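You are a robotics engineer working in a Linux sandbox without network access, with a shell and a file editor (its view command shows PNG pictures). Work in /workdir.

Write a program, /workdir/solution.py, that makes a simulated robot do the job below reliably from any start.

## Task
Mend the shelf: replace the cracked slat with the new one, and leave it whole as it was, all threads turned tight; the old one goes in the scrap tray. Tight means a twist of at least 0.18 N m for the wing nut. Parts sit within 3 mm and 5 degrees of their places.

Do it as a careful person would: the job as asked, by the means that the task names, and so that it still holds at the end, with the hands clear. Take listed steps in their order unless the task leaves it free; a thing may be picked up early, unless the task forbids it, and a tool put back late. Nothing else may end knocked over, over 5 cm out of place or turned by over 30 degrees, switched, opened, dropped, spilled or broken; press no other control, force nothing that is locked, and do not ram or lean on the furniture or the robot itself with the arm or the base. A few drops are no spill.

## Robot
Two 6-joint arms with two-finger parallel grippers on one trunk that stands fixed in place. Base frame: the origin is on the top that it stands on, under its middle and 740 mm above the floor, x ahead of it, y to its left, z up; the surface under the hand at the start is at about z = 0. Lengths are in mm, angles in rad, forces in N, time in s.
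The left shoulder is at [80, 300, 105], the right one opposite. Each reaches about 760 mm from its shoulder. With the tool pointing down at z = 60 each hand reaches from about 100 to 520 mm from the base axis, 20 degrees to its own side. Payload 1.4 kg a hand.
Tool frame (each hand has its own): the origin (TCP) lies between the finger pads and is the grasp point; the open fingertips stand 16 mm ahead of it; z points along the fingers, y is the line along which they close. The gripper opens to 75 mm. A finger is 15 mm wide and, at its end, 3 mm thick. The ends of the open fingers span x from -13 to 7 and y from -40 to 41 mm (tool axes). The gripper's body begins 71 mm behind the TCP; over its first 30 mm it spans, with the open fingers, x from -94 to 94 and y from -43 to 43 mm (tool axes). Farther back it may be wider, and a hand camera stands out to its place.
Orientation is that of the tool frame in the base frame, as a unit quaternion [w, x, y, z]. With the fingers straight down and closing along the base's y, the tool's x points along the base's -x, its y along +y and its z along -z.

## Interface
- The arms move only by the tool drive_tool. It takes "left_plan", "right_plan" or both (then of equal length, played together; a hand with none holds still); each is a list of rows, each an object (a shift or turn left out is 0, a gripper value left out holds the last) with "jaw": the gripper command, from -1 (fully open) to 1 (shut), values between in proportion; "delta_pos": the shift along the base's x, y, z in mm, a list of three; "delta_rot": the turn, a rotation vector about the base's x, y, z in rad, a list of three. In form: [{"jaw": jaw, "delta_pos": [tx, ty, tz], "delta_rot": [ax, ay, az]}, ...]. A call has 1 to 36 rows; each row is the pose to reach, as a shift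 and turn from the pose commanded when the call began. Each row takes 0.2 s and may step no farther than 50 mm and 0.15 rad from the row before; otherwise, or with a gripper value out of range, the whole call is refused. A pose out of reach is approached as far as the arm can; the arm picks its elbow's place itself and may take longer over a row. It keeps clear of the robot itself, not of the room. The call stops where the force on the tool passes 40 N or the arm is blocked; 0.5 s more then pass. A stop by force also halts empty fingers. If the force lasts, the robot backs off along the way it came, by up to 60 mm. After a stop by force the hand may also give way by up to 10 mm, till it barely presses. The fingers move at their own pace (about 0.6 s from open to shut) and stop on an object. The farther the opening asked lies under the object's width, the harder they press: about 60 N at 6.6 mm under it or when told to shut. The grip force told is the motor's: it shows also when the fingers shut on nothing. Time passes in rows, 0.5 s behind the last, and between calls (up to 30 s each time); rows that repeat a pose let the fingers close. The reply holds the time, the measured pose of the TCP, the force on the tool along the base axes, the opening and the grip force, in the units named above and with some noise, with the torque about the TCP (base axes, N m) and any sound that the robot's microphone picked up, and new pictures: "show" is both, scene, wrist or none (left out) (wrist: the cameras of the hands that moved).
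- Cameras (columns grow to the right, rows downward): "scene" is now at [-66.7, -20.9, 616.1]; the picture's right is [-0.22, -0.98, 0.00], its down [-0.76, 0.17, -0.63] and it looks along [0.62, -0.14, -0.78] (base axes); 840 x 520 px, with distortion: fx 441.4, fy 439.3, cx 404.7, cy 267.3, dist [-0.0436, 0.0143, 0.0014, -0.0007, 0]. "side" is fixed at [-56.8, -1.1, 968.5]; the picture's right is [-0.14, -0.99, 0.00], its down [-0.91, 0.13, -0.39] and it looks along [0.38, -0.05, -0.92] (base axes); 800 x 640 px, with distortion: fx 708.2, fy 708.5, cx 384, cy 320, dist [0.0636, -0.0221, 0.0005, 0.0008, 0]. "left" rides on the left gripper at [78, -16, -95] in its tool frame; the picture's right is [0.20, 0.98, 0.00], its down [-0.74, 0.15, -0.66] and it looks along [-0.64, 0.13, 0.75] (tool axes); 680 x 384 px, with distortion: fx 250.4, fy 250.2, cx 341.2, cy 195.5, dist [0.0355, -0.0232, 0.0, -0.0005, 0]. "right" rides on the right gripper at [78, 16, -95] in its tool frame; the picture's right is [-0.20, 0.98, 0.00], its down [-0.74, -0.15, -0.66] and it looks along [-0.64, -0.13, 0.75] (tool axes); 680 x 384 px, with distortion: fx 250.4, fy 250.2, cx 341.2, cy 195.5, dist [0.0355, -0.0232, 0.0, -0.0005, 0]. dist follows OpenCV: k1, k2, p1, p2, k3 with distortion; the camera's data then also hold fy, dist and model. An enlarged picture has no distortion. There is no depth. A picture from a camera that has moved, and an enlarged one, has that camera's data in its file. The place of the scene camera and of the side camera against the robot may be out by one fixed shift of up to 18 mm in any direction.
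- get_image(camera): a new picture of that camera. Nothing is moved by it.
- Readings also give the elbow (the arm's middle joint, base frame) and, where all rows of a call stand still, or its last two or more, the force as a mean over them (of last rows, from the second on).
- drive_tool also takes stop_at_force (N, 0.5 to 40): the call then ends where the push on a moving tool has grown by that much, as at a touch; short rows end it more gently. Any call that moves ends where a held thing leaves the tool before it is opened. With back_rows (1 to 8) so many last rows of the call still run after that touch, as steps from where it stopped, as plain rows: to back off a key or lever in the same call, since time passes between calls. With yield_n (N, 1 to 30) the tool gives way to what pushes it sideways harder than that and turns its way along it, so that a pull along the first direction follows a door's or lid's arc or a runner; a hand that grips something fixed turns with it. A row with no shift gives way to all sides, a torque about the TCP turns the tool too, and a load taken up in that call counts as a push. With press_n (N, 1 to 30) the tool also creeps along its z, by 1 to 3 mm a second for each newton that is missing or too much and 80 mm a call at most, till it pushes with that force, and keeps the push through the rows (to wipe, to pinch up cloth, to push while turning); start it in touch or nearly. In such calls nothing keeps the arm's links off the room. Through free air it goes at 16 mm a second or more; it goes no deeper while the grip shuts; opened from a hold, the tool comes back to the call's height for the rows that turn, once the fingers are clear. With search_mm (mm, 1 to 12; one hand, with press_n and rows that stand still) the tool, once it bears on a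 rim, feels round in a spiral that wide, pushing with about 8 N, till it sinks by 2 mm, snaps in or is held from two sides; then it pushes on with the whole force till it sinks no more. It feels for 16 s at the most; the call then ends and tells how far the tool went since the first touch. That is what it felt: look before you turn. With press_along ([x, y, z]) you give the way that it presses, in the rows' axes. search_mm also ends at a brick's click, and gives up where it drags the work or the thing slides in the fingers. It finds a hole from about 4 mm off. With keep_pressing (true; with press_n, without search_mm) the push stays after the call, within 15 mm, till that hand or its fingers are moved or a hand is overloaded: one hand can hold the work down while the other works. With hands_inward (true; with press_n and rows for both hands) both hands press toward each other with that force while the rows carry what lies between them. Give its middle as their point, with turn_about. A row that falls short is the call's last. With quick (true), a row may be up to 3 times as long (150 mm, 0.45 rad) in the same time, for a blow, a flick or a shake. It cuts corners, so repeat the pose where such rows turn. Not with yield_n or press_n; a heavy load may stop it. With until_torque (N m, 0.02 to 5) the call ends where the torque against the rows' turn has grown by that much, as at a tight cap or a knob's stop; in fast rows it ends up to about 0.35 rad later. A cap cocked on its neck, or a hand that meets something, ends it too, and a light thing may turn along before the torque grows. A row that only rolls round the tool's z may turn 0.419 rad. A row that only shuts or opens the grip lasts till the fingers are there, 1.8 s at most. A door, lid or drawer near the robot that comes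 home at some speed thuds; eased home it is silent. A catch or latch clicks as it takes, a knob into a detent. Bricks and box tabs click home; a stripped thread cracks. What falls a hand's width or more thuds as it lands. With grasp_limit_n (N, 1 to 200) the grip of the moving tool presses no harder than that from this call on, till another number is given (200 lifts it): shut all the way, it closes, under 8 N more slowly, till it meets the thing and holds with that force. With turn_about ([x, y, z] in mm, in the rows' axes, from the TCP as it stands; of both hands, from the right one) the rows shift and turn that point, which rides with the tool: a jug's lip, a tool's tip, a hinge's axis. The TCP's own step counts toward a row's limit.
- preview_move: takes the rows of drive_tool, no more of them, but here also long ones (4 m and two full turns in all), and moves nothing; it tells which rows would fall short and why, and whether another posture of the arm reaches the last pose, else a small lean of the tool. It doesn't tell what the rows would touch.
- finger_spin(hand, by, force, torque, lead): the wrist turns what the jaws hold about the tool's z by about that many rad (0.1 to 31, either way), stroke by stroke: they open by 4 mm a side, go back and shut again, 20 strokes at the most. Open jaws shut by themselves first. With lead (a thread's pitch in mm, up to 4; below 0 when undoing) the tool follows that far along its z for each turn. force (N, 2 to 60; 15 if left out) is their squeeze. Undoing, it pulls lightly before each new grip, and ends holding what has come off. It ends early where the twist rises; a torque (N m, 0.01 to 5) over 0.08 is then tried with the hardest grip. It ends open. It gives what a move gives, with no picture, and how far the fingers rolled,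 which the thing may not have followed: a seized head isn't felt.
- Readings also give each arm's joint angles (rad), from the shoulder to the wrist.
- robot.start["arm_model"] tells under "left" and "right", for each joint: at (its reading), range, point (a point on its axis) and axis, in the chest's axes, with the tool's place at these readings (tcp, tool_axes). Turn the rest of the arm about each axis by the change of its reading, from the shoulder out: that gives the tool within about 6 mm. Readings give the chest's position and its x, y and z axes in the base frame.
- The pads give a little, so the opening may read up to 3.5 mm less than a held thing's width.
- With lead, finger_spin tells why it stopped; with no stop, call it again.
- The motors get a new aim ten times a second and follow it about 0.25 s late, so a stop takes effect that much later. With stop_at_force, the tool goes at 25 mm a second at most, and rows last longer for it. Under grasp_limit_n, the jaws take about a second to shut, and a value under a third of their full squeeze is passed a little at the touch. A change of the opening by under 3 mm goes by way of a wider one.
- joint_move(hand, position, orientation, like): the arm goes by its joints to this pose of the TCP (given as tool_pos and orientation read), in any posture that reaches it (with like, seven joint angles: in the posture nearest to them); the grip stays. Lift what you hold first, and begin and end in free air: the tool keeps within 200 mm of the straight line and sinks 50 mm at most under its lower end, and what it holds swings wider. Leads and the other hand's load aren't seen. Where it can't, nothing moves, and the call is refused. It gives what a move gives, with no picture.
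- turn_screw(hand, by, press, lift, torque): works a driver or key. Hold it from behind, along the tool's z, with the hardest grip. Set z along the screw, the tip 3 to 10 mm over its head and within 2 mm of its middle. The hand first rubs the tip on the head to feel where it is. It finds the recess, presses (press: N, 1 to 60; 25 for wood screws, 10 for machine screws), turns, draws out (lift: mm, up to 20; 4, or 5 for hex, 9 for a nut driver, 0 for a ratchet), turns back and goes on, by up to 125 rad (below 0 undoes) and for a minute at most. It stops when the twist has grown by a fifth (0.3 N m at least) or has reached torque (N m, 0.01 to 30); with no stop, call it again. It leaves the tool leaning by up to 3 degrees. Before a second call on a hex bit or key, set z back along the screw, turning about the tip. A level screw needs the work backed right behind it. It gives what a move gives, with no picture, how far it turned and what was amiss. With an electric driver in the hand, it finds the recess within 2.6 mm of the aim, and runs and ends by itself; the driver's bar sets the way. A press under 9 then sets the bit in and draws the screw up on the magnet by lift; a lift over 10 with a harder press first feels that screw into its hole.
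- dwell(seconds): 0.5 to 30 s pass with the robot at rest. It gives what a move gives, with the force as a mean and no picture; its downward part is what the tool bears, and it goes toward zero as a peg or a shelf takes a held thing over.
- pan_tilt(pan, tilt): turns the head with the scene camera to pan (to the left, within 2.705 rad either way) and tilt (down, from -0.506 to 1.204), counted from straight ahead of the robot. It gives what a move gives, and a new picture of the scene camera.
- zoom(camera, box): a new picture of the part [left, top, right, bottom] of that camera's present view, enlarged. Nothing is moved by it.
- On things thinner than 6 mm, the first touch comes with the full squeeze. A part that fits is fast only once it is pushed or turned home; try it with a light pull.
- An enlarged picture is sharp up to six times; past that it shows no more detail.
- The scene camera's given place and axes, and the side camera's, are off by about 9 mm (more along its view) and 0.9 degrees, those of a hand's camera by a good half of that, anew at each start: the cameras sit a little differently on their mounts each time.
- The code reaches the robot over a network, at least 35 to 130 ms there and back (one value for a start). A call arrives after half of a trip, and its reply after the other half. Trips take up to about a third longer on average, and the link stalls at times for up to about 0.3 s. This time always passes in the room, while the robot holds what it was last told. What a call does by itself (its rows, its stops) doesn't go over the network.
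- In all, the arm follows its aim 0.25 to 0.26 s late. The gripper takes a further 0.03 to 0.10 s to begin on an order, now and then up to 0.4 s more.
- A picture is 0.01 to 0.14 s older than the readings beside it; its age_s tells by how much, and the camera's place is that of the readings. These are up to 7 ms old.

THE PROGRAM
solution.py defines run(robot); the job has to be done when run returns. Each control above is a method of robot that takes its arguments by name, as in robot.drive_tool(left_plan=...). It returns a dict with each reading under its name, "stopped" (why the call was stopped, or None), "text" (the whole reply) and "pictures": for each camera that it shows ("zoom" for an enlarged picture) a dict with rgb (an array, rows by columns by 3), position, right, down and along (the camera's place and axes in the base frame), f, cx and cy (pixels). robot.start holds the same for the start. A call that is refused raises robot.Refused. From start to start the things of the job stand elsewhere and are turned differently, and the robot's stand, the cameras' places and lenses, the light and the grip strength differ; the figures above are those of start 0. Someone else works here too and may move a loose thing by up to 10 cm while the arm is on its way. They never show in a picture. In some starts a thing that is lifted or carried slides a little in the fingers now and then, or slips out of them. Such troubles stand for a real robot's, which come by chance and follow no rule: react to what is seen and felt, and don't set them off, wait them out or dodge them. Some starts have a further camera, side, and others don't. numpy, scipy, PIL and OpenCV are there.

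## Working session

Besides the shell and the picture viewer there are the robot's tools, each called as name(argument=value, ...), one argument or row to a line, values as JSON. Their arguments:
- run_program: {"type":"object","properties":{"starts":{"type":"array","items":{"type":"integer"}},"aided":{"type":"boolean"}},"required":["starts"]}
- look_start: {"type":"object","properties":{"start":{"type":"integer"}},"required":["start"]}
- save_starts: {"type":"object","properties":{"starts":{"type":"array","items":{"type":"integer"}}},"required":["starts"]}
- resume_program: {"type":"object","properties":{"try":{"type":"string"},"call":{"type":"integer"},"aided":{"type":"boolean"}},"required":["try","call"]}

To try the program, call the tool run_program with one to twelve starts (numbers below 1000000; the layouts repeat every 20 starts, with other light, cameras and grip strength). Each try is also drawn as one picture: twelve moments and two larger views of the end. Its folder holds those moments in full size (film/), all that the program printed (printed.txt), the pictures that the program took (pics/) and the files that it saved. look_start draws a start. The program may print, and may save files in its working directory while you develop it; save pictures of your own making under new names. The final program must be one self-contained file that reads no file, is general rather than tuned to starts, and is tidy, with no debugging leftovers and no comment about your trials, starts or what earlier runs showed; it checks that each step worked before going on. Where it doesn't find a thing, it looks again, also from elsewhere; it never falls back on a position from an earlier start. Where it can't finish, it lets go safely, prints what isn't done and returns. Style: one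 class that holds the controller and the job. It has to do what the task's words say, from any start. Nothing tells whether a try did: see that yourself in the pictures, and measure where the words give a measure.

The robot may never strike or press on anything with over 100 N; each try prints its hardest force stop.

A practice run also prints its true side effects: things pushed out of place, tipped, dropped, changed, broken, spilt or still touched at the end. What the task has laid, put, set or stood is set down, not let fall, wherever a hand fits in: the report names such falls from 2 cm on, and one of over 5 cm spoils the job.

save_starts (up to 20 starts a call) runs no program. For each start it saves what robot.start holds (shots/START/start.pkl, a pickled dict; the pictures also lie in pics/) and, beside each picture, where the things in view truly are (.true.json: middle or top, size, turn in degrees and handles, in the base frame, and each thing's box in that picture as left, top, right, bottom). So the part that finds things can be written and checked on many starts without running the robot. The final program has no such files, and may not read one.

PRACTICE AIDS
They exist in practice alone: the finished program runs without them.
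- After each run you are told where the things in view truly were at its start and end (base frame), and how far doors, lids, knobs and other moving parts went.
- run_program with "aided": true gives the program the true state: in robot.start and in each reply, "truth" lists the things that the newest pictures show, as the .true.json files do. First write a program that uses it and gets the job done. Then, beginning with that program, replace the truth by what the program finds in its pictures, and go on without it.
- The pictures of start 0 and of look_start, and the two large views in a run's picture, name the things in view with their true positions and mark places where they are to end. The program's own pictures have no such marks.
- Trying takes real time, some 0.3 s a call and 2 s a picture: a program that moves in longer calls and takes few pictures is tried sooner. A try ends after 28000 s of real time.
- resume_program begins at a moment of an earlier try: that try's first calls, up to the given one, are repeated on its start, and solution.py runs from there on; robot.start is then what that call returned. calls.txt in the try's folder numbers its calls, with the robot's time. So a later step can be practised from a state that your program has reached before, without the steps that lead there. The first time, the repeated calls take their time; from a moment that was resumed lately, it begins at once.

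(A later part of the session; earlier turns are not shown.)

```bash
cd /workdir && cat src/d_handle.py
```

```text
    # ------------------------------------------------------------ choosing arms, grips and places

    @staticmethod
    def carry_height(part):
        return STUD_Z + (8 if part.small else 19)

    def leeway(self, arm, part, where, hand):
        """The arm's least room when it holds a part, with the hand placed so on it, at a pose and above it."""
        idle = next(other for other in self.arms if other is not arm)
        if norm(where[:2, 3] - idle.rest[:2, 3]) < 220 or norm(where[:2, 3] - apply(self.base, idle.foot)[:2]) < 220:
            return -1.0
        above = raised(where, self.carry_height(part) - where[2, 3])
        return min(self.room(arm, level @ hand) for level in (above, where))

    def handiest(self, arm, part, goal, hand, least=LEAST_ROOM):
        """The cost and pose of the best way round to lay a part, held so, at a goal."""
        options = [(np.inf, goal)]
        for turn in part.turns:
            end = goal @ pose(axes=rot_z(turn))
            room = self.leeway(arm, part, end, hand)
            if room > least:
                options.append((0.06 * (turn != 0) - 0.1 * room, end))
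                if turn == 0:
                    break
        return min(options, key=lambda option: option[0])

    def plan_move(self, part, start, goal, arms=None, leans=LEANS):
        """The handiest arm and grip that take a part from one pose to another, or None."""
        plans = []
        for arm, hold in product(arms or self.arms, part.holds):
            for lean in leans:
                hand = hand_at(hold.point, hold.yaw, lean)
                room = self.leeway(arm, part, start, hand)
                cost = self.handiest(arm, part, goal, hand)[0] if room > LEAST_ROOM else np.inf
                if cost < np.inf:
                    fingers = self.finger_bodies(start @ hand, hold.width + SLACK)
                    tips = np.vstack([apply(f.pose, piece.points[::3]) for f in fingers for piece in f.shape[:3]])
                    cost += 0.05 * (self.clearance(tips, part) < -2.5).sum() + 0.003 * norm(hold.point[:2])
                    cost += lean + 0.03 * (arm is not self.working) - 0.2 * room
                    plans.append(SimpleNamespace(cost=cost, arm=arm, hand=hand, hold=hold))
                    break
        return min(plans, key=lambda plan: plan.cost, default=None)

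    def is_free(self, part, where):
        """Whether a part can lie at a pose with room for the fingers round it."""
        sole = apply(where, grid((0, 0), part.size[:2] + 13, 5, 0).reshape(-1, 3))
        posts = apply(self.base, [(0, 0, 0)] + [arm.foot for arm in self.arms])
        return self.clearance(sole, part).min() > -4 and norm(sole[:, None, :2] - posts[:, :2], axis=2).min() > 65

    def free_spots(self, part, near):
        """Free poses for a part on the table, the nearest first."""
        spots = [pose((x, y, 0), rot_z(yaw)) for x in range(-220, -59, 40) for y in range(-350, 351, 50) for yaw in (0, np.pi / 2)]
        return (spot for spot in sorted(spots, key=lambda s: norm(s[:2, 3] - near[:2])) if self.is_free(part, spot))

    def relay(self, part, goal):
        """A place on the table where one arm can leave a part for the other."""
        for spot in self.free_spots(part, (part.pose[:3, 3] + goal[:3, 3]) / 2):
            if self.plan_move(part, part.pose, spot, leans=LEANS[:3]) and self.plan_move(part, spot, goal):
                return berth(self.table, spot)
        raise Setback(f"the {part.name} is out of reach")

    def withdraw(self, but=None):
        """Takes the arms to their places of rest beside the shelf."""
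        for arm in self.arms:
            if arm is not but and norm(step_between(self.tool(arm), arm.rest)[:3]) > 50:
                self.travel(arm, arm.rest, gap=OPEN)

    def engage(self, arm):
        """Gives the shelf over to one arm."""
        self.withdraw(but=arm)
        self.working = arm
        if not arm.ready:
            self.prepare(arm)

    def prepare(self, arm):
        """Learns where a hand and its camera truly are, from its fingers and from views of the shelf."""
        side, calibrated, arm.views = np.sign(arm.foot[1]), self.calibrate_camera(arm), []
        for x, y, z, yaw in STATIONS:
            self.travel(arm, hand_at((x, y * side, z), np.radians(yaw * side), LEANS[0]), gap=OPEN)
            calibrated = calibrated or self.calibrate_camera(arm)
            if calibrated:
                arm.views += [view for view in [self.look(arm)] if view.placed]
            if len(arm.views) == 3:
                arm.ready = True
                return
        raise Setback(f"the {arm.name} hand's camera does not show the shelf")

    # ------------------------------------------------------------ handling parts

    def grasp(self, arm, part, width):
        """Shuts the fingers on a part and notes how it lies in the hand: the pads centre it between them."""
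        self.send(arm, [arm.aim] * 2, gap=0)
        if abs(self.opening(arm) + 1 - width) > 3.5:
            raise Setback(f"the fingers missed the {part.name}")
        arm.held, arm.grip, arm.width = part, inv(self.tool(arm)) @ part.pose, self.opening(arm)
        if not part.small:
            arm.grip[:3, :3] = rot_z(-wrap(yaw_of(arm.grip[:3, :3] @ DOWN), np.pi / 2)) @ arm.grip[:3, :3]
        arm.grip[1, 3] = 0
        part.seated = False

    def let_go(self, arm):
        """Opens the fingers a little and rises clear."""
        arm.held = None
        self.send(arm, [arm.aim] * 2, gap=arm.gap or self.opening(arm) + SLACK)
        self.settle(arm, [raised(self.aimed(arm), 25)], pace=8)

    def lifts(self, arm, height):
        """Pulls gently, and tells whether the held part rose from the shelf.  If not, the pull is taken back."""
        start, errors, doubt = self.tool(arm), arm.errors, arm.doubt
        self.ease(arm, [raised(start, height)])
        if self.tool(arm)[2, 3] > start[2, 3] + 0.37 * height:
            self.look(arm)
        if self.tool(arm)[2, 3] > start[2, 3] + 0.37 * height:
            return True
        arm.errors, arm.doubt = errors, doubt
        self.ease(arm, [start])
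        return False

    def hoist(self, arm):
        rise = self.carry_height(arm.held) - arm.held.pose[2, 3]
        self.send(arm, self.path(arm, [raised(self.aimed(arm), max(rise, 0))], 6))

    def pick(self, part, plan):
        arm = plan.arm
        self.engage(arm)
        self.travel(arm, raised(part.pose @ plan.hand, 45), gap=plan.hold.width + SLACK)
        play = 1.0 if part.seated else 2.0
        if not self.locate(arm, part, spread((play, play, 0.3), (0.2, 0.2, play))):
            raise Setback(f"the {part.name} is not where it was")
        self.reach(arm, raised(part.pose @ plan.hand, 14), 2.5)
        self.ease(arm, [part.pose @ plan.hand])
        if not self.locate(arm, part, spread((1, 1, 0.2), (0.2, 0.2, 1))):
            raise Setback(f"the {part.name} is not where it was")
        if norm(step_between(self.tool(arm), part.pose @ plan.hand)[:3]) > 1.6:
            self.reach(arm, part.pose @ plan.hand)
        self.grasp(arm, part, plan.hold.width)
        if not self.lifts(arm, 14):
            arm.held = None
            raise Setback(f"the {part.name} sticks")
        self.hoist(arm)

    def see_grip(self, arm):
        """Finds how the held part now lies in the hand."""
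        self.locate(arm, arm.held, spread((1.0, 0.2, 0.6), (0.4, 1.2, 0.4), self.tool(arm)[:3, :3]))
        arm.grip = inv(self.tool(arm)) @ arm.held.pose

    def jiggle(self, arm, where, size):
        """Rubs the held part round a pose, so that it slips over a rim that it rests on."""
        turn = 0 if arm.held.small else 0.008
        phases = np.linspace(0, 4 * np.pi, 25)[1:]
        steps = [size * np.sin(a / 4) ** 0.5 * np.array([np.cos(a), np.sin(a), 0, 0, 0, turn * np.sin(2.5 * a)]) for a in phases]
        aims = self.path(arm, [nudged(where, step) @ inv(arm.grip) for step in steps])
        self.send(arm, aims + self.shiver(arm, aims[-1])[3:])

    def drift(self, arm, goal):
        """The level shift and turn that would bring the held part over the goal."""
        self.see_grip(arm)
        return step_between(arm.held.pose, goal) * (1, 1, 0, 0, 0, 1)

    def lower(self, arm, goal, snug):
        """Lowers the held part to the goal; into a snug place it is steered and jiggled where it catches."""
        part, bias, sizes = arm.held, np.zeros(6), [9, 7, 5, 8, 6, 4, 6, 4, 3] if snug else []
        most = np.array([5, 5, 0, 0, 0, 0.03])
        while True:
            wanted = max(part.pose[2, 3] - goal[2, 3] - 9, -5)
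            self.ease(arm, [nudged(raised(goal, wanted), bias) @ inv(arm.grip)])
            height = part.pose[2, 3] - goal[2, 3]
            if height < 1.5 or (wanted == -5 and height < (4.5 if snug else 8)):
                return
            if height < wanted + 5:
                bias = np.zeros(6)
            elif sizes:
                bias = np.clip(bias + 0.8 * self.drift(arm, goal), -most, most)
                self.jiggle(arm, nudged(raised(goal, height - 6), bias), sizes.pop())
            else:
                raise Setback(f"the {part.name} does not go down")

    def bring_over(self, arm, goal, height):
        """Carries the held part to a little over a height above the goal."""
        part = arm.held
        ends = sorted([part.pose[:2, 3], goal[:2, 3]], key=lambda end: abs(end[1]))
        corner = (ends[0][0], ends[1][1]) if part.small else None
        target = raised(goal, height + 6 - goal[2, 3]) @ inv(arm.grip)
        self.travel(arm, target, self.carry_height(part) + inv(arm.grip)[2, 3], corner)

    def line_up(self, arm, goal, height):
        self.see_grip(arm)
        self.reach(arm, raised(goal, height - goal[2, 3]) @ inv(arm.grip), 1.2)

    def approach(self, arm, place):
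        """Carries the held part to above a place.  Returns its pose in that place and the height that clears the rim."""
        cost, goal = self.handiest(arm, arm.held, place.on.pose @ place.offset, inv(arm.grip), 0.02)
        if cost == np.inf:
            raise Setback(f"the {arm.held.name} cannot reach its place in this grip")
        height = max(place.rim, goal[2, 3]) + 4
        self.bring_over(arm, goal, height)
        return goal, height

    def place(self, arm, place):
        """Lays the held part in a place and lets it go."""
        part = arm.held
        goal, height = self.approach(arm, place)
        if place.on is self.tray:
            if not (self.locate(arm, self.tray, spread((2, 2, 0.3), (0.2, 0.2, 1))) or self.spot(arm, self.tray, self.tray.pose)):
                raise Setback("the scrap tray is not where it was")
            goal, height = self.approach(arm, place)
        self.line_up(arm, goal, height)
        self.lower(arm, goal, place.snug)
        self.let_go(arm)
        if not self.locate(arm, part, spread((1.5, 1.5, 0.6), (0.4, 0.4, 1.5))):
            raise Setback(f"the {part.name} is not where it was laid")

    def empty_hand(self):
        """Lays down what the working hand still holds, on the nearest free spot, and rises clear."""
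        arm, part = self.working, self.working.held
        try:
            if part is not None and self.lifts(arm, 12):
                self.hoist(arm)
                for spot in self.free_spots(part, part.pose[:3, 3]):
                    if self.handiest(arm, part, spot, inv(arm.grip))[0] < np.inf:
                        return self.place(arm, berth(self.table, spot))
        except Setback as setback:
            print(f"While freeing the hand: {setback}.")
        return self.let_go(arm)

    @staticmethod
    def lies_in(part, place):
        miss = inv(place.on.pose @ place.offset) @ part.pose
        turn = 0 if part.small else abs(wrap(yaw_of(miss), np.pi))
        level = abs(miss[2, 3]) < (2.5 if place.snug else 8) and tilt_of(miss) * max(part.size) < (3.5 if place.snug else 8)
        return level and tilt_of(miss) < 0.09 and norm(miss[:2, 3]) < place.slack and turn * max(part.size) < place.slack + 1

    def bring(self, part, place):
        """Moves a part to a place; whenever that goes wrong, it finds the part and grips it anew."""
        for _ in range(ATTEMPTS):
            try:
                stage, goal = place, place.on.pose @ place.offset
                if self.working.held is None:
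                    plan = self.plan_move(part, part.pose, goal)
                    if plan is None:
                        stage = self.relay(part, goal)
                        plan = self.plan_move(part, part.pose, stage.offset)
                    self.pick(part, plan)
                self.place(self.working, stage)
            except Setback as setback:
                print(f"Looking again: {setback}.")
                self.empty_hand()
                self.search(part)
                if place.on is self.tray:
                    self.search(self.tray)
            if self.lies_in(part, place):
                return
        raise Setback(f"the {part.name} does not get to its place")
```

```bash
cd /workdir && cat src/e_nut.py src/f_job.py; cat dev/dbg.py
```

```text
    # ------------------------------------------------------------ turning the wing nuts

    def plan_turning(self, nut):
        """The arm, lean and range of the hand's yaw for work on a nut on its stud."""
        yaws, plans = np.radians(np.arange(-115, 116, 5)), []
        for arm, lean in product(self.arms, LEANS):
            points = [apply(nut.home, (0, 0, z)) for z in (6, 28)]
            usable = [yaw for yaw in yaws if all(self.room(arm, hand_at(point, yaw, lean)) > LEAST_ROOM for point in points)]
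            if len(usable) > 12:
                span = usable[-1] - usable[0]
                cost = lean + 3 * max(0, 1.9 - span) - 0.1 * span
                plans.append(SimpleNamespace(cost=cost, arm=arm, lean=lean, middle=usable[0] + span / 2, span=span))
        if not plans:
            raise Setback("a wing nut is out of reach")
        return min(plans, key=lambda plan: plan.cost)

    def see_nut(self, arm, nut):
        """Tells whether a nut sits squarely on its stud; notes how high, and how its wings stand."""
        seat = np.r_[nut.home[:2, 3], np.clip(nut.pose[2, 3], COLLAR_Z, THREAD_Z)]
        view, others = self.look(arm, seat + (0, 0, 8), 2.2), self.bystanders([nut])
        prior = spread((0.4, 0.4, 0.8), (0.3, 0.3, 8))
        for rise, turn in product((0, -2.5, 2.5), np.radians([0, 20, -20, 40, -40, 60, -60, 80, -80])):
            guess = pose(seat + (0, 0, rise), rot_z(yaw_of(nut.pose) + turn))
            fit = best_fit(view, [body(NUT, guess)], others, guess[:3, 3], prior, False)
            if fit.share > nut.likely:
                nut.pose = nudged(guess, fit.step)
                return True
        return False

    def on_stud(self, nut, plan):
        """Looks from above whether a nut is on its stud; if it is not, finds where it is."""
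        for yaw in plan.middle + plan.span * np.array([0, 0.3]):
            if norm(nut.pose[:2, 3] - nut.home[:2, 3]) > 15:
                break
            self.engage(plan.arm)
            self.travel(plan.arm, hand_at(apply(nut.home, (0, 0, 40)), yaw, plan.lean), gap=WING_GAP)
            if self.see_nut(plan.arm, nut):
                return True
            self.search(nut)
        return False

    @staticmethod
    def screwing(nut, tool, angle, pitch=PITCH):
        """Tool poses that turn about the nut's axis and follow its thread."""
        axis, angles = pose(nut.pose[:3, 3]), np.linspace(0, angle, int(abs(angle) / 0.13) + 2)[1:]
        return [axis @ pose((0, 0, pitch * a / (2 * np.pi)), rot_z(a)) @ inv(axis) @ tool for a in angles]

    def grip_on_stud(self, nut, plan, way):
        """Grips a nut, by its hub or its wings, for the longest stroke that way.  Returns that stroke."""
        arm, first = plan.arm, plan.middle - way * plan.span / 2

        def lost(hold):
            return (way * (yaw_of(nut.pose) + hold.yaw - first) + 0.1) % (2 * np.pi) - 0.1

        def best():
            hold = min(HUB_HOLDS + WING_HOLDS, key=lost)
            return hold, hand_at(nut.pose[:3, 3] + hold.point, first + way * max(lost(hold), 0), plan.lean)

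        hold, start = best()
        for _ in range(3):
            self.settle(arm, self.screwing(nut, self.aimed(arm), self.turn_between(arm, self.aimed(arm), start), 0) + [start])
            arm.aim = self.reading(arm)
            if not self.see_nut(arm, nut):
                raise Setback("the wing nut does not show on its stud")
            hold, start = best()
            if norm(step_between(self.tool(arm), start) * (1, 1, 1, 20, 20, 20)) < 3:
                break
        self.grasp(arm, nut, hold.width)
        return way * (plan.span - max(lost(hold), 0))

    def twist(self, arm, angle, **options):
        return self.send(arm, self.path(arm, self.screwing(arm.held, self.tool(arm), angle)), **options)

    def release_nut(self, arm):
        arm.held = None
        self.send(arm, [arm.aim] * 2, gap=WING_GAP)

    def work_nut(self, nut, plan, way, turn):
        """Grips a nut and turns it, stroke after stroke.  Tells whether a turn ended the work, or the nut left its stud."""
        for _ in range(ATTEMPTS):
            if not self.on_stud(nut, plan):
                return False
            try:
                for _ in range(45):
                    if turn(self.grip_on_stud(nut, plan, way)):
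                        return True
                    self.release_nut(plan.arm)
                break
            except Setback as setback:
                print(f"Looking again: {setback}.")
                self.release_nut(plan.arm)
        raise Setback("a wing nut does not turn as it should")

    def unscrew(self, nut, plan):
        """Turns a nut until it comes off, as a rule in the hand."""
        strokes = []

        def turn(stroke):
            self.twist(plan.arm, stroke)
            strokes.append(stroke)
            height = max(nut.pose[2, 3], COLLAR_Z + PITCH * sum(strokes) / (2 * np.pi))
            return height > THREAD_Z - 0.3 and self.lifts(plan.arm, 9)

        self.work_nut(nut, plan, 1, turn)

    def start_nut(self, nut, plan):
        """Sets a nut on its stud and turns it under a light push until the thread holds it."""
        arm, grip = plan.arm, self.plan_move(nut, nut.pose, nut.pose, [plan.arm], [plan.lean])
        if grip is None:
            raise Setback("the wing nut lies out of this hand's reach")
        self.pick(nut, grip)
        goal = pose((*nut.home[:2, 3], THREAD_Z), rot_z(plan.middle + plan.span / 2 - grip.hold.yaw))
        for size in (4, 5, 6, 7):
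            self.bring_over(arm, goal, STUD_Z + 3)
            self.line_up(arm, goal, STUD_Z + 3)
            self.ease(arm, [raised(goal, -5) @ inv(arm.grip)])
            self.jiggle(arm, nudged(raised(goal, -5), 0.8 * self.drift(arm, goal)), size)
            self.ease(arm, self.screwing(nut, raised(self.tool(arm), -5), -plan.span))
            if not self.lifts(arm, 9):
                return self.release_nut(arm)
        raise Setback("the wing nut does not take the thread")

    def tighten(self, nut, plan):
        """Runs a nut down, then turns it by small steps until the twist is well over what is asked."""
        arm, running, stops = plan.arm, [0.1], []

        def turn(stroke):
            if stops and stops[-1] < COLLAR_Z + 1.8:
                return self.draw_tight(arm, stroke, np.median(running) + 2 * TIGHT)
            if self.twist(arm, stroke, until_torque=0.25):
                stops.append(nut.pose[2, 3])
            else:
                running.append(self.torque(arm))
            return len(stops) > 4

        if not self.work_nut(nut, plan, -1, turn):
            raise Setback("the wing nut came off its stud")
        self.release_nut(arm)
        if not self.on_stud(nut, plan) or nut.pose[2, 3] > COLLAR_Z + 1.8 or len(stops) > 4:
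            raise Setback("the wing nut binds before it is down")

    def draw_tight(self, arm, stroke, torque):
        """Tells whether the held nut withstood that torque within the stroke."""
        for _ in range(int(abs(stroke) / 0.05)):
            self.send(arm, self.path(arm, self.screwing(arm.held, self.aimed(arm), -0.05)) * 3)
            if self.torque(arm) > torque:
                self.send(arm, self.path(arm, [self.tool(arm)]))
                return True
        return False

    # ------------------------------------------------------------ the job

    def find_shelf(self):
        """Finds the shelf in an overview, and from then on reckons in its frame."""
        marks = self.landmarks()
        for view in chain([view_of(self.robot.start["pictures"]["scene"])], self.overviews()):
            score, guess = find_flat(view, marks, (135, 185, 36), ((380, 0), (300, 500)), np.radians(np.arange(-30, 31, 5)), [])
            moved = [body(mark.shape, guess @ mark.pose) for mark in marks]
            fit = best_fit(view, moved, [], guess[:3, 3], spread(12, 2), True)
            if score > 0.5 and fit.share > 0.35:
                break
        else:
            raise Setback("the shelf is not to be found")
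        shelf = nudged(guess, fit.step)
        self.head, self.base = inv(shelf), inv(pose(shelf[:3, 3] * (1, 1, 0), rot_z(yaw_of(shelf))))
        for arm in self.arms:
            arm.aim = arm.last_look = self.reading(arm)
            foot, side = apply(self.base, arm.foot), np.sign(arm.foot[1])
            bearing = side * np.arcsin(np.clip((390 - side * foot[1]) / 280, 0, 0.9))
            arm.rest = hand_at(foot * (1, 1, 0) + rot_z(bearing) @ (280, 0, 125), bearing, 0.15)

    def find_cracked_slat(self):
        """Finds the slat with a crack in the views of one hand or, failing that, of both."""
        shares = np.zeros(len(self.slats))
        for arm in sorted(self.arms, key=lambda a: norm(apply(self.base, a.foot))):
            self.engage(arm)
            for view in arm.views:
                shares += [crack_share(view, slat, self.scenery([slat]) + view.hand) for slat in self.slats]
            second, first = np.sort(shares)[-2:]
            if first > 0.01 + 2 * second:
                self.old_slat = self.slats[shares.argmax()]
                self.old_slat.shape, self.old_slat.name = OLD_SLAT, "cracked slat"
                return
        raise Setback("no slat shows a crack")

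    def find_loose(self, name, home):
        part = new_part(name, home)
        self.search(part)
        self.parts.append(part)
        return part

    def survey(self):
        self.find_shelf()
        self.withdraw()
        self.find_cracked_slat()
        self.new_slat = self.find_loose("slat", self.old_slat.home[:3, 3])
        self.tray = self.find_loose("scrap tray", (0, 0, 0))

    def set_aside(self, part):
        """Lays a part down at its own spot or, if something is in the way there, at the nearest free one."""
        spots = chain([part.aside] if self.is_free(part, part.aside) else [], self.free_spots(part, part.aside[:3, 3]))
        for spot in spots:
            if self.working.held is part or self.plan_move(part, spot, part.home):
                return self.bring(part, berth(self.table, spot))
        raise Setback(f"there is no room for the {part.name}")

    def take_apart(self):
        """Takes off the nuts, collars and battens, and lays them on the sound slats and in front of the shelf."""
        lanes = [slat.home[1, 3] for slat in self.slats if slat is not self.old_slat]
        for nut, collar, x in zip(self.nuts, self.collars, (-48, 20)):
            nut.aside, collar.aside = pose((x, lanes[1], RAIL_Z)), pose((x, lanes[2], RAIL_Z))
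        self.battens[0].aside = pose((-162, 0, 0))
        self.battens[1].aside = pose((-20, lanes[0], RAIL_Z), rot_z(np.pi / 2))
        for nut in self.nuts:
            nut.plan = self.plan_turning(nut)
            self.unscrew(nut, nut.plan)
            self.set_aside(nut)
        for part in self.collars + self.battens:
            self.set_aside(part)

    def scrap_old_slat(self):
        self.bring(self.old_slat, berth(self.tray, pose((0, 0, TRAY_Z)), rim=self.tray.size[2] + 6, slack=45))

    def seat(self, part, rim):
        self.bring(part, berth(self.frame, part.home, rim, slack=2.8))
        part.pose, part.seated = part.home, True

    def put_in_new_slat(self):
        self.seat(self.new_slat, RAIL_Z)

    def put_back_battens_and_collars(self):
        for part in self.battens[::-1] + self.collars[::-1]:
            self.seat(part, STUD_Z)

    def fasten(self, nut):
        """Screws a nut on tight; whenever that goes wrong, it is taken off and laid aside for a new start."""
        for _ in range(4):
            try:
                self.start_nut(nut, nut.plan)
                return self.tighten(nut, nut.plan)
            except Setback as setback:
                print(f"Starting again: {setback}.")
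                self.empty_hand()
                self.search(nut)
                self.unscrew(nut, nut.plan)
                self.set_aside(nut)
        raise Setback("a wing nut does not go on")

    def fasten_nuts(self):
        for nut in self.nuts[::-1]:
            self.fasten(nut)

    def mend(self):
        steps = [("finding the things", self.survey),
                 ("taking off the wing nuts, collars and battens", self.take_apart),
                 ("laying the cracked slat in the scrap tray", self.scrap_old_slat),
                 ("putting in the new slat", self.put_in_new_slat),
                 ("putting back the battens and collars", self.put_back_battens_and_collars),
                 ("tightening the wing nuts", self.fasten_nuts),
                 ("taking the hands clear", self.withdraw)]
        try:
            while steps:
                steps[0][1]()
                del steps[0]
            print("The shelf is mended.")
        except (Setback, self.robot.Refused) as reason:
            print(f"Stopped: {reason}.  Not done: {'; '.join(name for name, _ in steps)}.")
            self.stand_down()

    def stand_down(self):
        try:
            self.empty_hand()
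            self.withdraw()
        except (Setback, self.robot.Refused) as reason:
            print(f"The hands are not clear: {reason}.")


def run(robot):
    ShelfMender(robot).mend()


import pickle, time
np.set_printoptions(suppress=True, precision=1, linewidth=200)
DEG = np.array([1, 1, 1, 57.3, 57.3, 57.3])
SHAPES = ('FRAME', 'SLAT', 'OLD_SLAT', 'BATTEN', 'COLLAR', 'NUT', 'TRAY', 'TABLE')
FITS = []
_best_fit = best_fit


def best_fit(*a):
    FITS.append(_best_fit(*a))
    return FITS[-1]


def fits():
    s = ' '.join('%.2f/%d' % (f.share, f.count) for f in (FITS if len(FITS) < 4 else sorted(FITS, key=lambda f: -f.share)[:3]))
    FITS.clear()
    return s


def show(T):
    return '[%.1f %.1f %.1f y%.1f t%.1f]' % (*T[:3, 3], np.degrees(yaw_of(T)), np.degrees(tilt_of(T)))


class Tap:
    def __init__(self, robot, outer):
        self.__dict__.update(r=robot, o=outer, calls=0, start=robot.start, Refused=robot.Refused)

    def __getattr__(self, k):
        def f(**kw):
            self.calls += 1
            r = getattr(self.r, k)(**kw)
            if 'truth' in r: self.o.readings['truth'] = r['truth']
            if r.get('pictures'): self.o.raw = list(r['pictures'].values())[0]
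            odd = [l for l in r['text'].split('\n') if 'sound' in l or 'heard' in l]
            if r.get('stopped') or odd: self.o.say('!!', k, r.get('stopped'), odd)
            return r
        return f


def traced(name, after=None, top=False):
    def f(self, *a, **k):
        if top and self.depth == 0:
            self.op += 1
            if self.op < self.skip: return
            self.checkpoint(self.op)
        self.depth += 1
        if after is None: self.say('>', name, *[x.name for x in a if hasattr(x, 'name')])
        try:
            r = getattr(ShelfMender, name)(self, *a, **k)
            if after: self.say('<', name, getattr(r, 'name', r), after(self, *a, **k))
        except Setback as e:
            if not hasattr(e, 'told'): self.say('!! SETBACK in', name, e); e.told = 1
            raise
        finally:
            self.depth -= 1
        return r
    return f


def heldinfo(s, arm, *a, **k):
    return '%s gap %.1f F %s Tz %.2f' % (s.about(arm.held) if arm.held else '', s.opening(arm), np.array(s.readings[arm.name + '_ft_force']), s.torque(arm))


class Debug(ShelfMender):
    n = depth = op = skip = 0
    save = True

    def __init__(self, robot):
        super().__init__(Tap(robot, self))
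        f = [t for t in robot.start.get('truth', []) if t['name'] == 'shelf frame']
        self.F0 = np.array(f[0]['centre']) * (1, 1, 0) if f else np.zeros(3)

    def say(self, *a):
        with open('log.txt', 'a') as f: print('%d %ds' % (self.robot.calls, self.readings['time']) + ' ' * self.depth, *a, file=f)

    def truth(self, name, near):
        T = self.readings.get('truth') or []
        c = [(np.r_[(np.array(t['centre']) - self.F0)[:2], t['foot_top_z'][0]], t['yaw'] + 90, t['tilt']) for t in T if name in t['name'] and 'centre' in t and 'tilt' in t]
        return '%s y%d t%d' % min(c, key=lambda a: norm(a[0] - near)) if c else ''

    def about(self, part):
        return show(part.pose) + ' true ' + self.truth(part.name, part.pose[:3, 3])

    def hand_picture(self, *a):
        v = super().hand_picture(*a)
        self.n += 1
        v.n = self.n
        self.view = v
        return v

    def dump(self, v, tag):
        if not self.save: return
        ps = self.parts + ([tag] if hasattr(tag, 'name') and all(tag is not p for p in self.parts) else [])
        if hasattr(tag, 'name'): tag = [p is tag for p in ps].index(True)
        parts = [([k for k in SHAPES if globals()[k] is p.shape][0], p.pose, p.seated) for p in ps]
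        d = dict(v.__dict__, rgb=cv2.imencode('.png', self.raw['rgb'])[1], parts=parts, hands=[(self.tool(a), self.opening(a)) for a in self.arms], truth=self.readings.get('truth'), F0=self.F0,
                 readings=[self.reading(a) for a in self.arms], tag=tag, base=self.base, hand=None)
        pickle.dump(d, open(f'v{v.n:03d}.pkl', 'wb'))

    def look(self, arm, point=None, enlarged=1.0):
        before = self.tool(arm); fits()
        v = super().look(arm, point, enlarged)
        self.say(f'  look v{v.n} {arm.name[0]} x{enlarged} {v.placed}', fits(), step_between(before, self.tool(arm)) * DEG)
        self.dump(v, 'look')
        return v

    def locate(self, arm, part, prior):
        r = super().locate(arm, part, prior)
        self.say(f'  fit v{self.n} {part.name} {r}', fits(), self.about(part))
        self.dump(self.view, part)
        return r

    def choose_pose(self, v, part, guesses, prior):
        r = super().choose_pose(v, part, guesses, prior)
        self.say(f'  choose v{v.n} {part.name} {r}', fits(), 'guess', show(guesses[0]), self.about(part))
        self.dump(v, part)
        return r

    def on_table(self, *a):
        r = super().on_table(*a)
        self.say('  on_table %.2f' % r[0], show(r[1]))
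        return r

    def see_nut(self, arm, nut):
        r = super().see_nut(arm, nut)
        self.say(f'  nut v{self.n} {r}', fits(), self.about(nut))
        self.dump(self.view, nut)
        return r

    def calibrate_camera(self, arm):
        fits()
        r = super().calibrate_camera(arm)
        self.say(f'  cal v{self.n} {r}', fits(), arm.mount[:3, 3])
        self.view.pose = self.tool(arm) @ arm.mount
        self.dump(self.view, 'cal')
        return r

    reach = traced('reach', lambda s, arm, t, *a, **k: step_between(t, s.tool(arm)) * DEG)
    ease = traced('ease', lambda s, arm, t: str(step_between(t[-1], s.tool(arm)) * DEG) + heldinfo(s, arm))
    twist = traced('twist', lambda s, arm, angle, **k: '%d ' % np.degrees(angle) + heldinfo(s, arm))
    for _n in ('grasp', 'jiggle', 'hoist', 'lifts', 'draw_tight', 'bring_over'):
        locals()[_n] = traced(_n, heldinfo)
    for _n in ('pick', 'place', 'prepare', 'start_nut', 'tighten', 'search', 'empty_hand', 'relay'):
        locals()[_n] = traced(_n)
    for _n in ('survey', 'unscrew', 'set_aside', 'scrap_old_slat', 'seat', 'fasten'):
        locals()[_n] = traced(_n, top=True)

    def checkpoint(self, k):
        """state at step k, for resume_program at call self.robot.calls"""
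        shapes = {id(globals()[n]): n for n in SHAPES}
        for a in self.arms: a.views = []

        class P(pickle.Pickler):
            def persistent_id(s, o): return shapes.get(id(o))
        with open(f'cp{k:02d}_call{self.robot.calls}.pkl', 'wb') as f:
            P(f).dump(dict({a: b for a, b in self.__dict__.items() if a not in ('robot', 'view', 'raw')}, _calls=self.robot.calls))
        self.say('== checkpoint', k)

    @classmethod
    def restore(cls, robot, blob):
        import io

        class U(pickle.Unpickler):
            def persistent_load(s, n): return globals()[n]
        self = cls.__new__(cls)
        self.__dict__.update(U(io.BytesIO(blob)).load())
        self.robot = Tap(robot, self)
        self.robot.calls = self._calls
        self.skip, self.op = self.op, 0
        self.readings.update({k: v for k, v in robot.start.items() if k != 'pictures'})
        return self


def run(robot):
    Debug(robot).mend()
```

```bash
cd /workdir && cat dev/show.py dev/u.py dev/ed.py dev/build.sh; ls runs | tail -20; ls runs/008_start0 | head -30; df -h /workdir; du -sh runs
```

```text
"""show.py run cols width n n n ... (suffix r = raw)"""
from u import *
ims=[]
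for n in sys.argv[4:]:
    run=sys.argv[1]
    if ':' in n: run,n=n.split(':')
    v=loadv(f'runs/{run}/v{int(n.rstrip("r")):03d}*')
    im=v.raw[:,:,::-1].copy() if n.endswith('r') else overlay(v,v.bodies+v.hand,[TB],1.5 if int(sys.argv[3])>700 else 1)
    cv2.putText(im,n,(5,25),0,.8,(255,255,0),2); ims.append(im)
tile(ims,int(sys.argv[2]),int(sys.argv[3]))
import sys,pickle,time,json,glob,os
sys.path.insert(0,'/workdir')
from core import *
np.set_printoptions(suppress=True,precision=2,linewidth=170)
def toolpose(r,h):
    q=r[h+'_orientation'];return pose(r[h+'_tool_pos'],Rotation.from_quat([*q[1:],q[0]]).as_matrix())
def fingers(T,gap): return [body(FINGERS[s],T@pose((0,s*gap/2,0))) for s in SIDES]
def shelf():
    B=[body(FRAME,pose())]+[body(OLD_SLAT if y==-33 else SLAT,pose((0,y,20))) for y in SLAT_YS]
    for s in SIDES: B+=[body(BATTEN,pose((s*94,0,32))),body(COLLAR,pose((s*94,0,46))),body(NUT,pose((s*94,0,54)))]
    return B
TB=body(TABLE,pose())
def overlay(v,subj,others,sc=1,spacing=4,gamma=1):
    im=cv2.resize((255*(v.rgb[:,:,::-1]/255)**gamma).astype(np.uint8),None,fx=sc,fy=sc,interpolation=cv2.INTER_CUBIC)
    P,_,_=visible_edges(v,subj,others,spacing)
    for u in (project(v,P)+.5)*sc-.5: cv2.circle(im,(int(round(u[0]*16)),int(round(u[1]*16))),10,(0,255,0),-1,cv2.LINE_AA,4)
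    return im
def tile(ims,cols,w,out='/workdir/dev/t.png'):
    ims=[cv2.resize(i,(w,int(i.shape[0]*w/i.shape[1])),interpolation=cv2.INTER_AREA) for i in ims]
    H=max(i.shape[0] for i in ims);ims=[np.pad(i,((0,H-i.shape[0]),(0,0),(0,0))) for i in ims]
    while len(ims)%cols: ims.append(ims[0]*0)
    cv2.imwrite(out,np.vstack([np.hstack(ims[i:i+cols]) for i in range(0,len(ims),cols)]))
def loadpic(path):
    p=json.load(open(path[:-4]+'.json')); p={k:(np.array(v,float) if isinstance(v,list) else v) for k,v in p.items()}
    p['rgb']=cv2.imread(path)[:,:,::-1].copy(); return p
def loadv(path):
    d=pickle.load(open(glob.glob(path)[0],'rb'));v=SimpleNamespace(**d);v.raw=cv2.imdecode(d['rgb'],1);v.rgb=cv2.GaussianBlur(v.raw.astype(np.float32),(0,0),.8)
    v.bodies=[body(FRAME,pose(),seated=True,name='FRAME')]+[body(globals()[n],T,seated=s,name=n) for n,T,s in d['parts']]
    v.hand=[b for T,g in d['hands'] for b in fingers(T,g)+[body(PALM,T)]]
    return v
def sub(p, a, b):
    p='/workdir/src/'+p if '/' not in p else p
    s=open(p).read(); assert s.count(a)==1,(p,a,s.count(a)); open(p,'w').write(s.replace(a,b))
def span(p, a, b, new):
    p='/workdir/src/'+p if '/' not in p else p
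    s=open(p).read(); i=s.index(a); j=s.index(b,i) if b else len(s); open(p,'w').write(s[:i]+new+s[j:])
A,B,C,D,E,F='a_geom.py b_ctrl.py c_look.py d_handle.py e_nut.py f_job.py'.split()
#!/bin/bash
# build.sh [debug-file]: concatenates src into core.py (final) and solution.py (with debug tail if given)
cd /workdir; cat src/[a-z]_*.py > core.py; cat core.py "$@" > solution.py; python3 -m py_compile solution.py
006_start11
006_start3
007_start0
007_start10
007_start11
007_start2
007_start4
007_start7
008_start0
008_start1
008_start11
008_start12
008_start19
008_start2
008_start3
008_start4
008_start5
008_start6
008_start8
008_start9
calls.txt
cp01_call0.pkl
cp02_call26.pkl
cp03_call147.pkl
cp04_call158.pkl
cp05_call244.pkl
cp06_call256.pkl
cp07_call278.pkl
cp08_call300.pkl
cp09_call332.pkl
cp10_call349.pkl
cp11_call374.pkl
cp12_call444.pkl
cp13_call467.pkl
cp14_call544.pkl
cp15_call567.pkl
cp16_call591.pkl
cp17_call710.pkl
film
film.png
log.txt
pics
printed.txt
solution.py
v001.pkl
v002.pkl
v003.pkl
v004.pkl
v005.pkl
v006.pkl
Filesystem      Size  Used Avail Use% Mounted on
/dev/vda        252G  5.6G   76G   7% /
4.1G	runs
```

```bash
cd /workdir && for s in 0 1 2 3 4 5 6 8 9 11 12 19; do echo "=== $s"; grep -n '!!' runs/008_start$s/log.txt | grep -v 'torque' | cut -c1-170 | head -24; done
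```

```text
=== 0
293:310 810s    !! SETBACK in hoist the batten slipped out of the fingers
419:416 1070s    !! drive_tool stopped in row 9 (right hand): the held thing left the tool; the commanded pose is now the measured one []
420:416 1073s    !! SETBACK in hoist the slat slipped out of the fingers
540:507 1310s   !! SETBACK in place the batten does not go down
779:756 1917s    !! SETBACK in grasp the fingers missed the wing nut
788:766 1941s    !! SETBACK in grasp the fingers missed the wing nut
797:776 1964s    !! SETBACK in grasp the fingers missed the wing nut
806:786 1988s    !! SETBACK in grasp the fingers missed the wing nut
815:796 2011s    !! SETBACK in grasp the fingers missed the wing nut
824:806 2034s    !! SETBACK in grasp the fingers missed the wing nut
825:807 2036s   !! SETBACK in tighten a wing nut does not turn as it should
919:908 2293s   !! SETBACK in tighten a wing nut does not turn as it should
993:984 2476s    !! SETBACK in grasp the fingers missed the wing nut
1002:994 2501s    !! SETBACK in grasp the fingers missed the wing nut
1011:1004 2525s    !! SETBACK in grasp the fingers missed the wing nut
1020:1014 2550s    !! SETBACK in grasp the fingers missed the wing nut
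1029:1024 2575s    !! SETBACK in grasp the fingers missed the wing nut
1030:1025 2576s   !! SETBACK in tighten a wing nut does not turn as it should
1110:1106 2776s    !! SETBACK in grasp the fingers missed the wing nut
1119:1116 2800s    !! SETBACK in grasp the fingers missed the wing nut
1128:1126 2824s    !! SETBACK in grasp the fingers missed the wing nut
1137:1136 2849s    !! SETBACK in grasp the fingers missed the wing nut
1146:1146 2872s    !! SETBACK in grasp the fingers missed the wing nut
1155:1156 2896s    !! SETBACK in grasp the fingers missed the wing nut
=== 1
323:344 833s    !! SETBACK in hoist the batten slipped out of the fingers
531:530 1254s     !! drive_tool stopped in row 11 (right hand): the force on the tool passed its limit at 40 N (the readings are from after the stop); the commanded pose 
=== 2
257:268 756s     !! SETBACK in ease the batten slipped out of the fingers
=== 3
691:722 1687s     !! SETBACK in hoist the wing nut slipped out of the fingers
919:983 2156s   !! SETBACK in search the wing nut is not to be found
=== 4
15:19 59s   !! drive_tool stopped in row 18 (right hand): the arm was blocked (forearm on something outside); the commanded pose is now the measured one []
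16:20 64s   !! drive_tool stopped in row 4 (right hand): the arm was blocked (forearm on something outside); the commanded pose is now the measured one []
17:20 65s   !! SETBACK in search the right arm is blocked
=== 5
=== 6
269:285 753s   !! SETBACK in place the batten does not go down
469:445 1168s   !! SETBACK in place the slat does not go down
481:454 1192s    !! SETBACK in place the slat does not go down
=== 8
210:235 631s   !! SETBACK in grasp the fingers missed the wing nut
389:412 1019s   !! SETBACK in place the cracked slat does not go down
439:450 1120s   !! SETBACK in place the cracked slat does not go down
547:532 1349s   !! SETBACK in place the slat does not go down
572:547 1395s   !! SETBACK in pick the slat is not where it was
587:561 1434s    !! SETBACK in grasp the fingers missed the slat
602:574 1472s    !! SETBACK in grasp the fingers missed the slat
617:588 1511s    !! SETBACK in grasp the fingers missed the slat
632:601 1548s    !! SETBACK in grasp the fingers missed the slat
639:605 1559s  !! SETBACK in seat the slat does not get to its place
=== 9
341:357 881s   !! SETBACK in place the batten is not where it was laid
376:383 953s   !! SETBACK in place the cracked slat does not go down
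386:389 964s     !! drive_tool stopped in row 3 (left hand): the force on the tool passed its limit at 53 N (the readings are from after the stop); the commanded pose is 
389:390 968s    !! SETBACK in place the cracked slat does not go down
524:474 1253s   !! SETBACK in search the scrap tray is not to be found
=== 11
762:801 1872s    !! SETBACK in grasp the fingers missed the wing nut
777:818 1912s    !! SETBACK in grasp the fingers missed the wing nut
786:828 1937s    !! SETBACK in grasp the fingers missed the wing nut
793:836 1956s   !! SETBACK in tighten a wing nut does not turn as it should
865:909 2137s    !! SETBACK in grasp the fingers missed the wing nut
874:919 2160s    !! SETBACK in grasp the fingers missed the wing nut
899:948 2229s   !! SETBACK in tighten a wing nut does not turn as it should
996:1050 2483s    !! SETBACK in grasp the fingers missed the wing nut
1011:1067 2524s    !! SETBACK in grasp the fingers missed the wing nut
1020:1077 2548s    !! SETBACK in grasp the fingers missed the wing nut
1029:1087 2572s    !! SETBACK in grasp the fingers missed the wing nut
1038:1097 2597s    !! SETBACK in grasp the fingers missed the wing nut
1039:1098 2598s   !! SETBACK in tighten a wing nut does not turn as it should
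1113:1176 2792s    !! SETBACK in grasp the fingers missed the wing nut
1122:1186 2817s    !! SETBACK in grasp the fingers missed the wing nut
1131:1196 2842s    !! SETBACK in grasp the fingers missed the wing nut
1140:1206 2868s    !! SETBACK in grasp the fingers missed the wing nut
1149:1216 2893s    !! SETBACK in grasp the fingers missed the wing nut
1158:1226 2917s    !! SETBACK in grasp the fingers missed the wing nut
1159:1227 2919s   !! SETBACK in tighten a wing nut does not turn as it should
1185:1251 2972s  !! SETBACK in fasten a wing nut does not go on
=== 12
361:375 944s   !! SETBACK in place the cracked slat does not go down
373:382 962s    !! SETBACK in place the cracked slat does not go down
426:424 1066s    !! drive_tool stopped in row 12 (right hand): the held thing left the tool; the commanded pose is now the measured one []
427:424 1070s    !! SETBACK in hoist the slat slipped out of the fingers
=== 19
374:394 956s   !! SETBACK in pick the slat is not where it was
```

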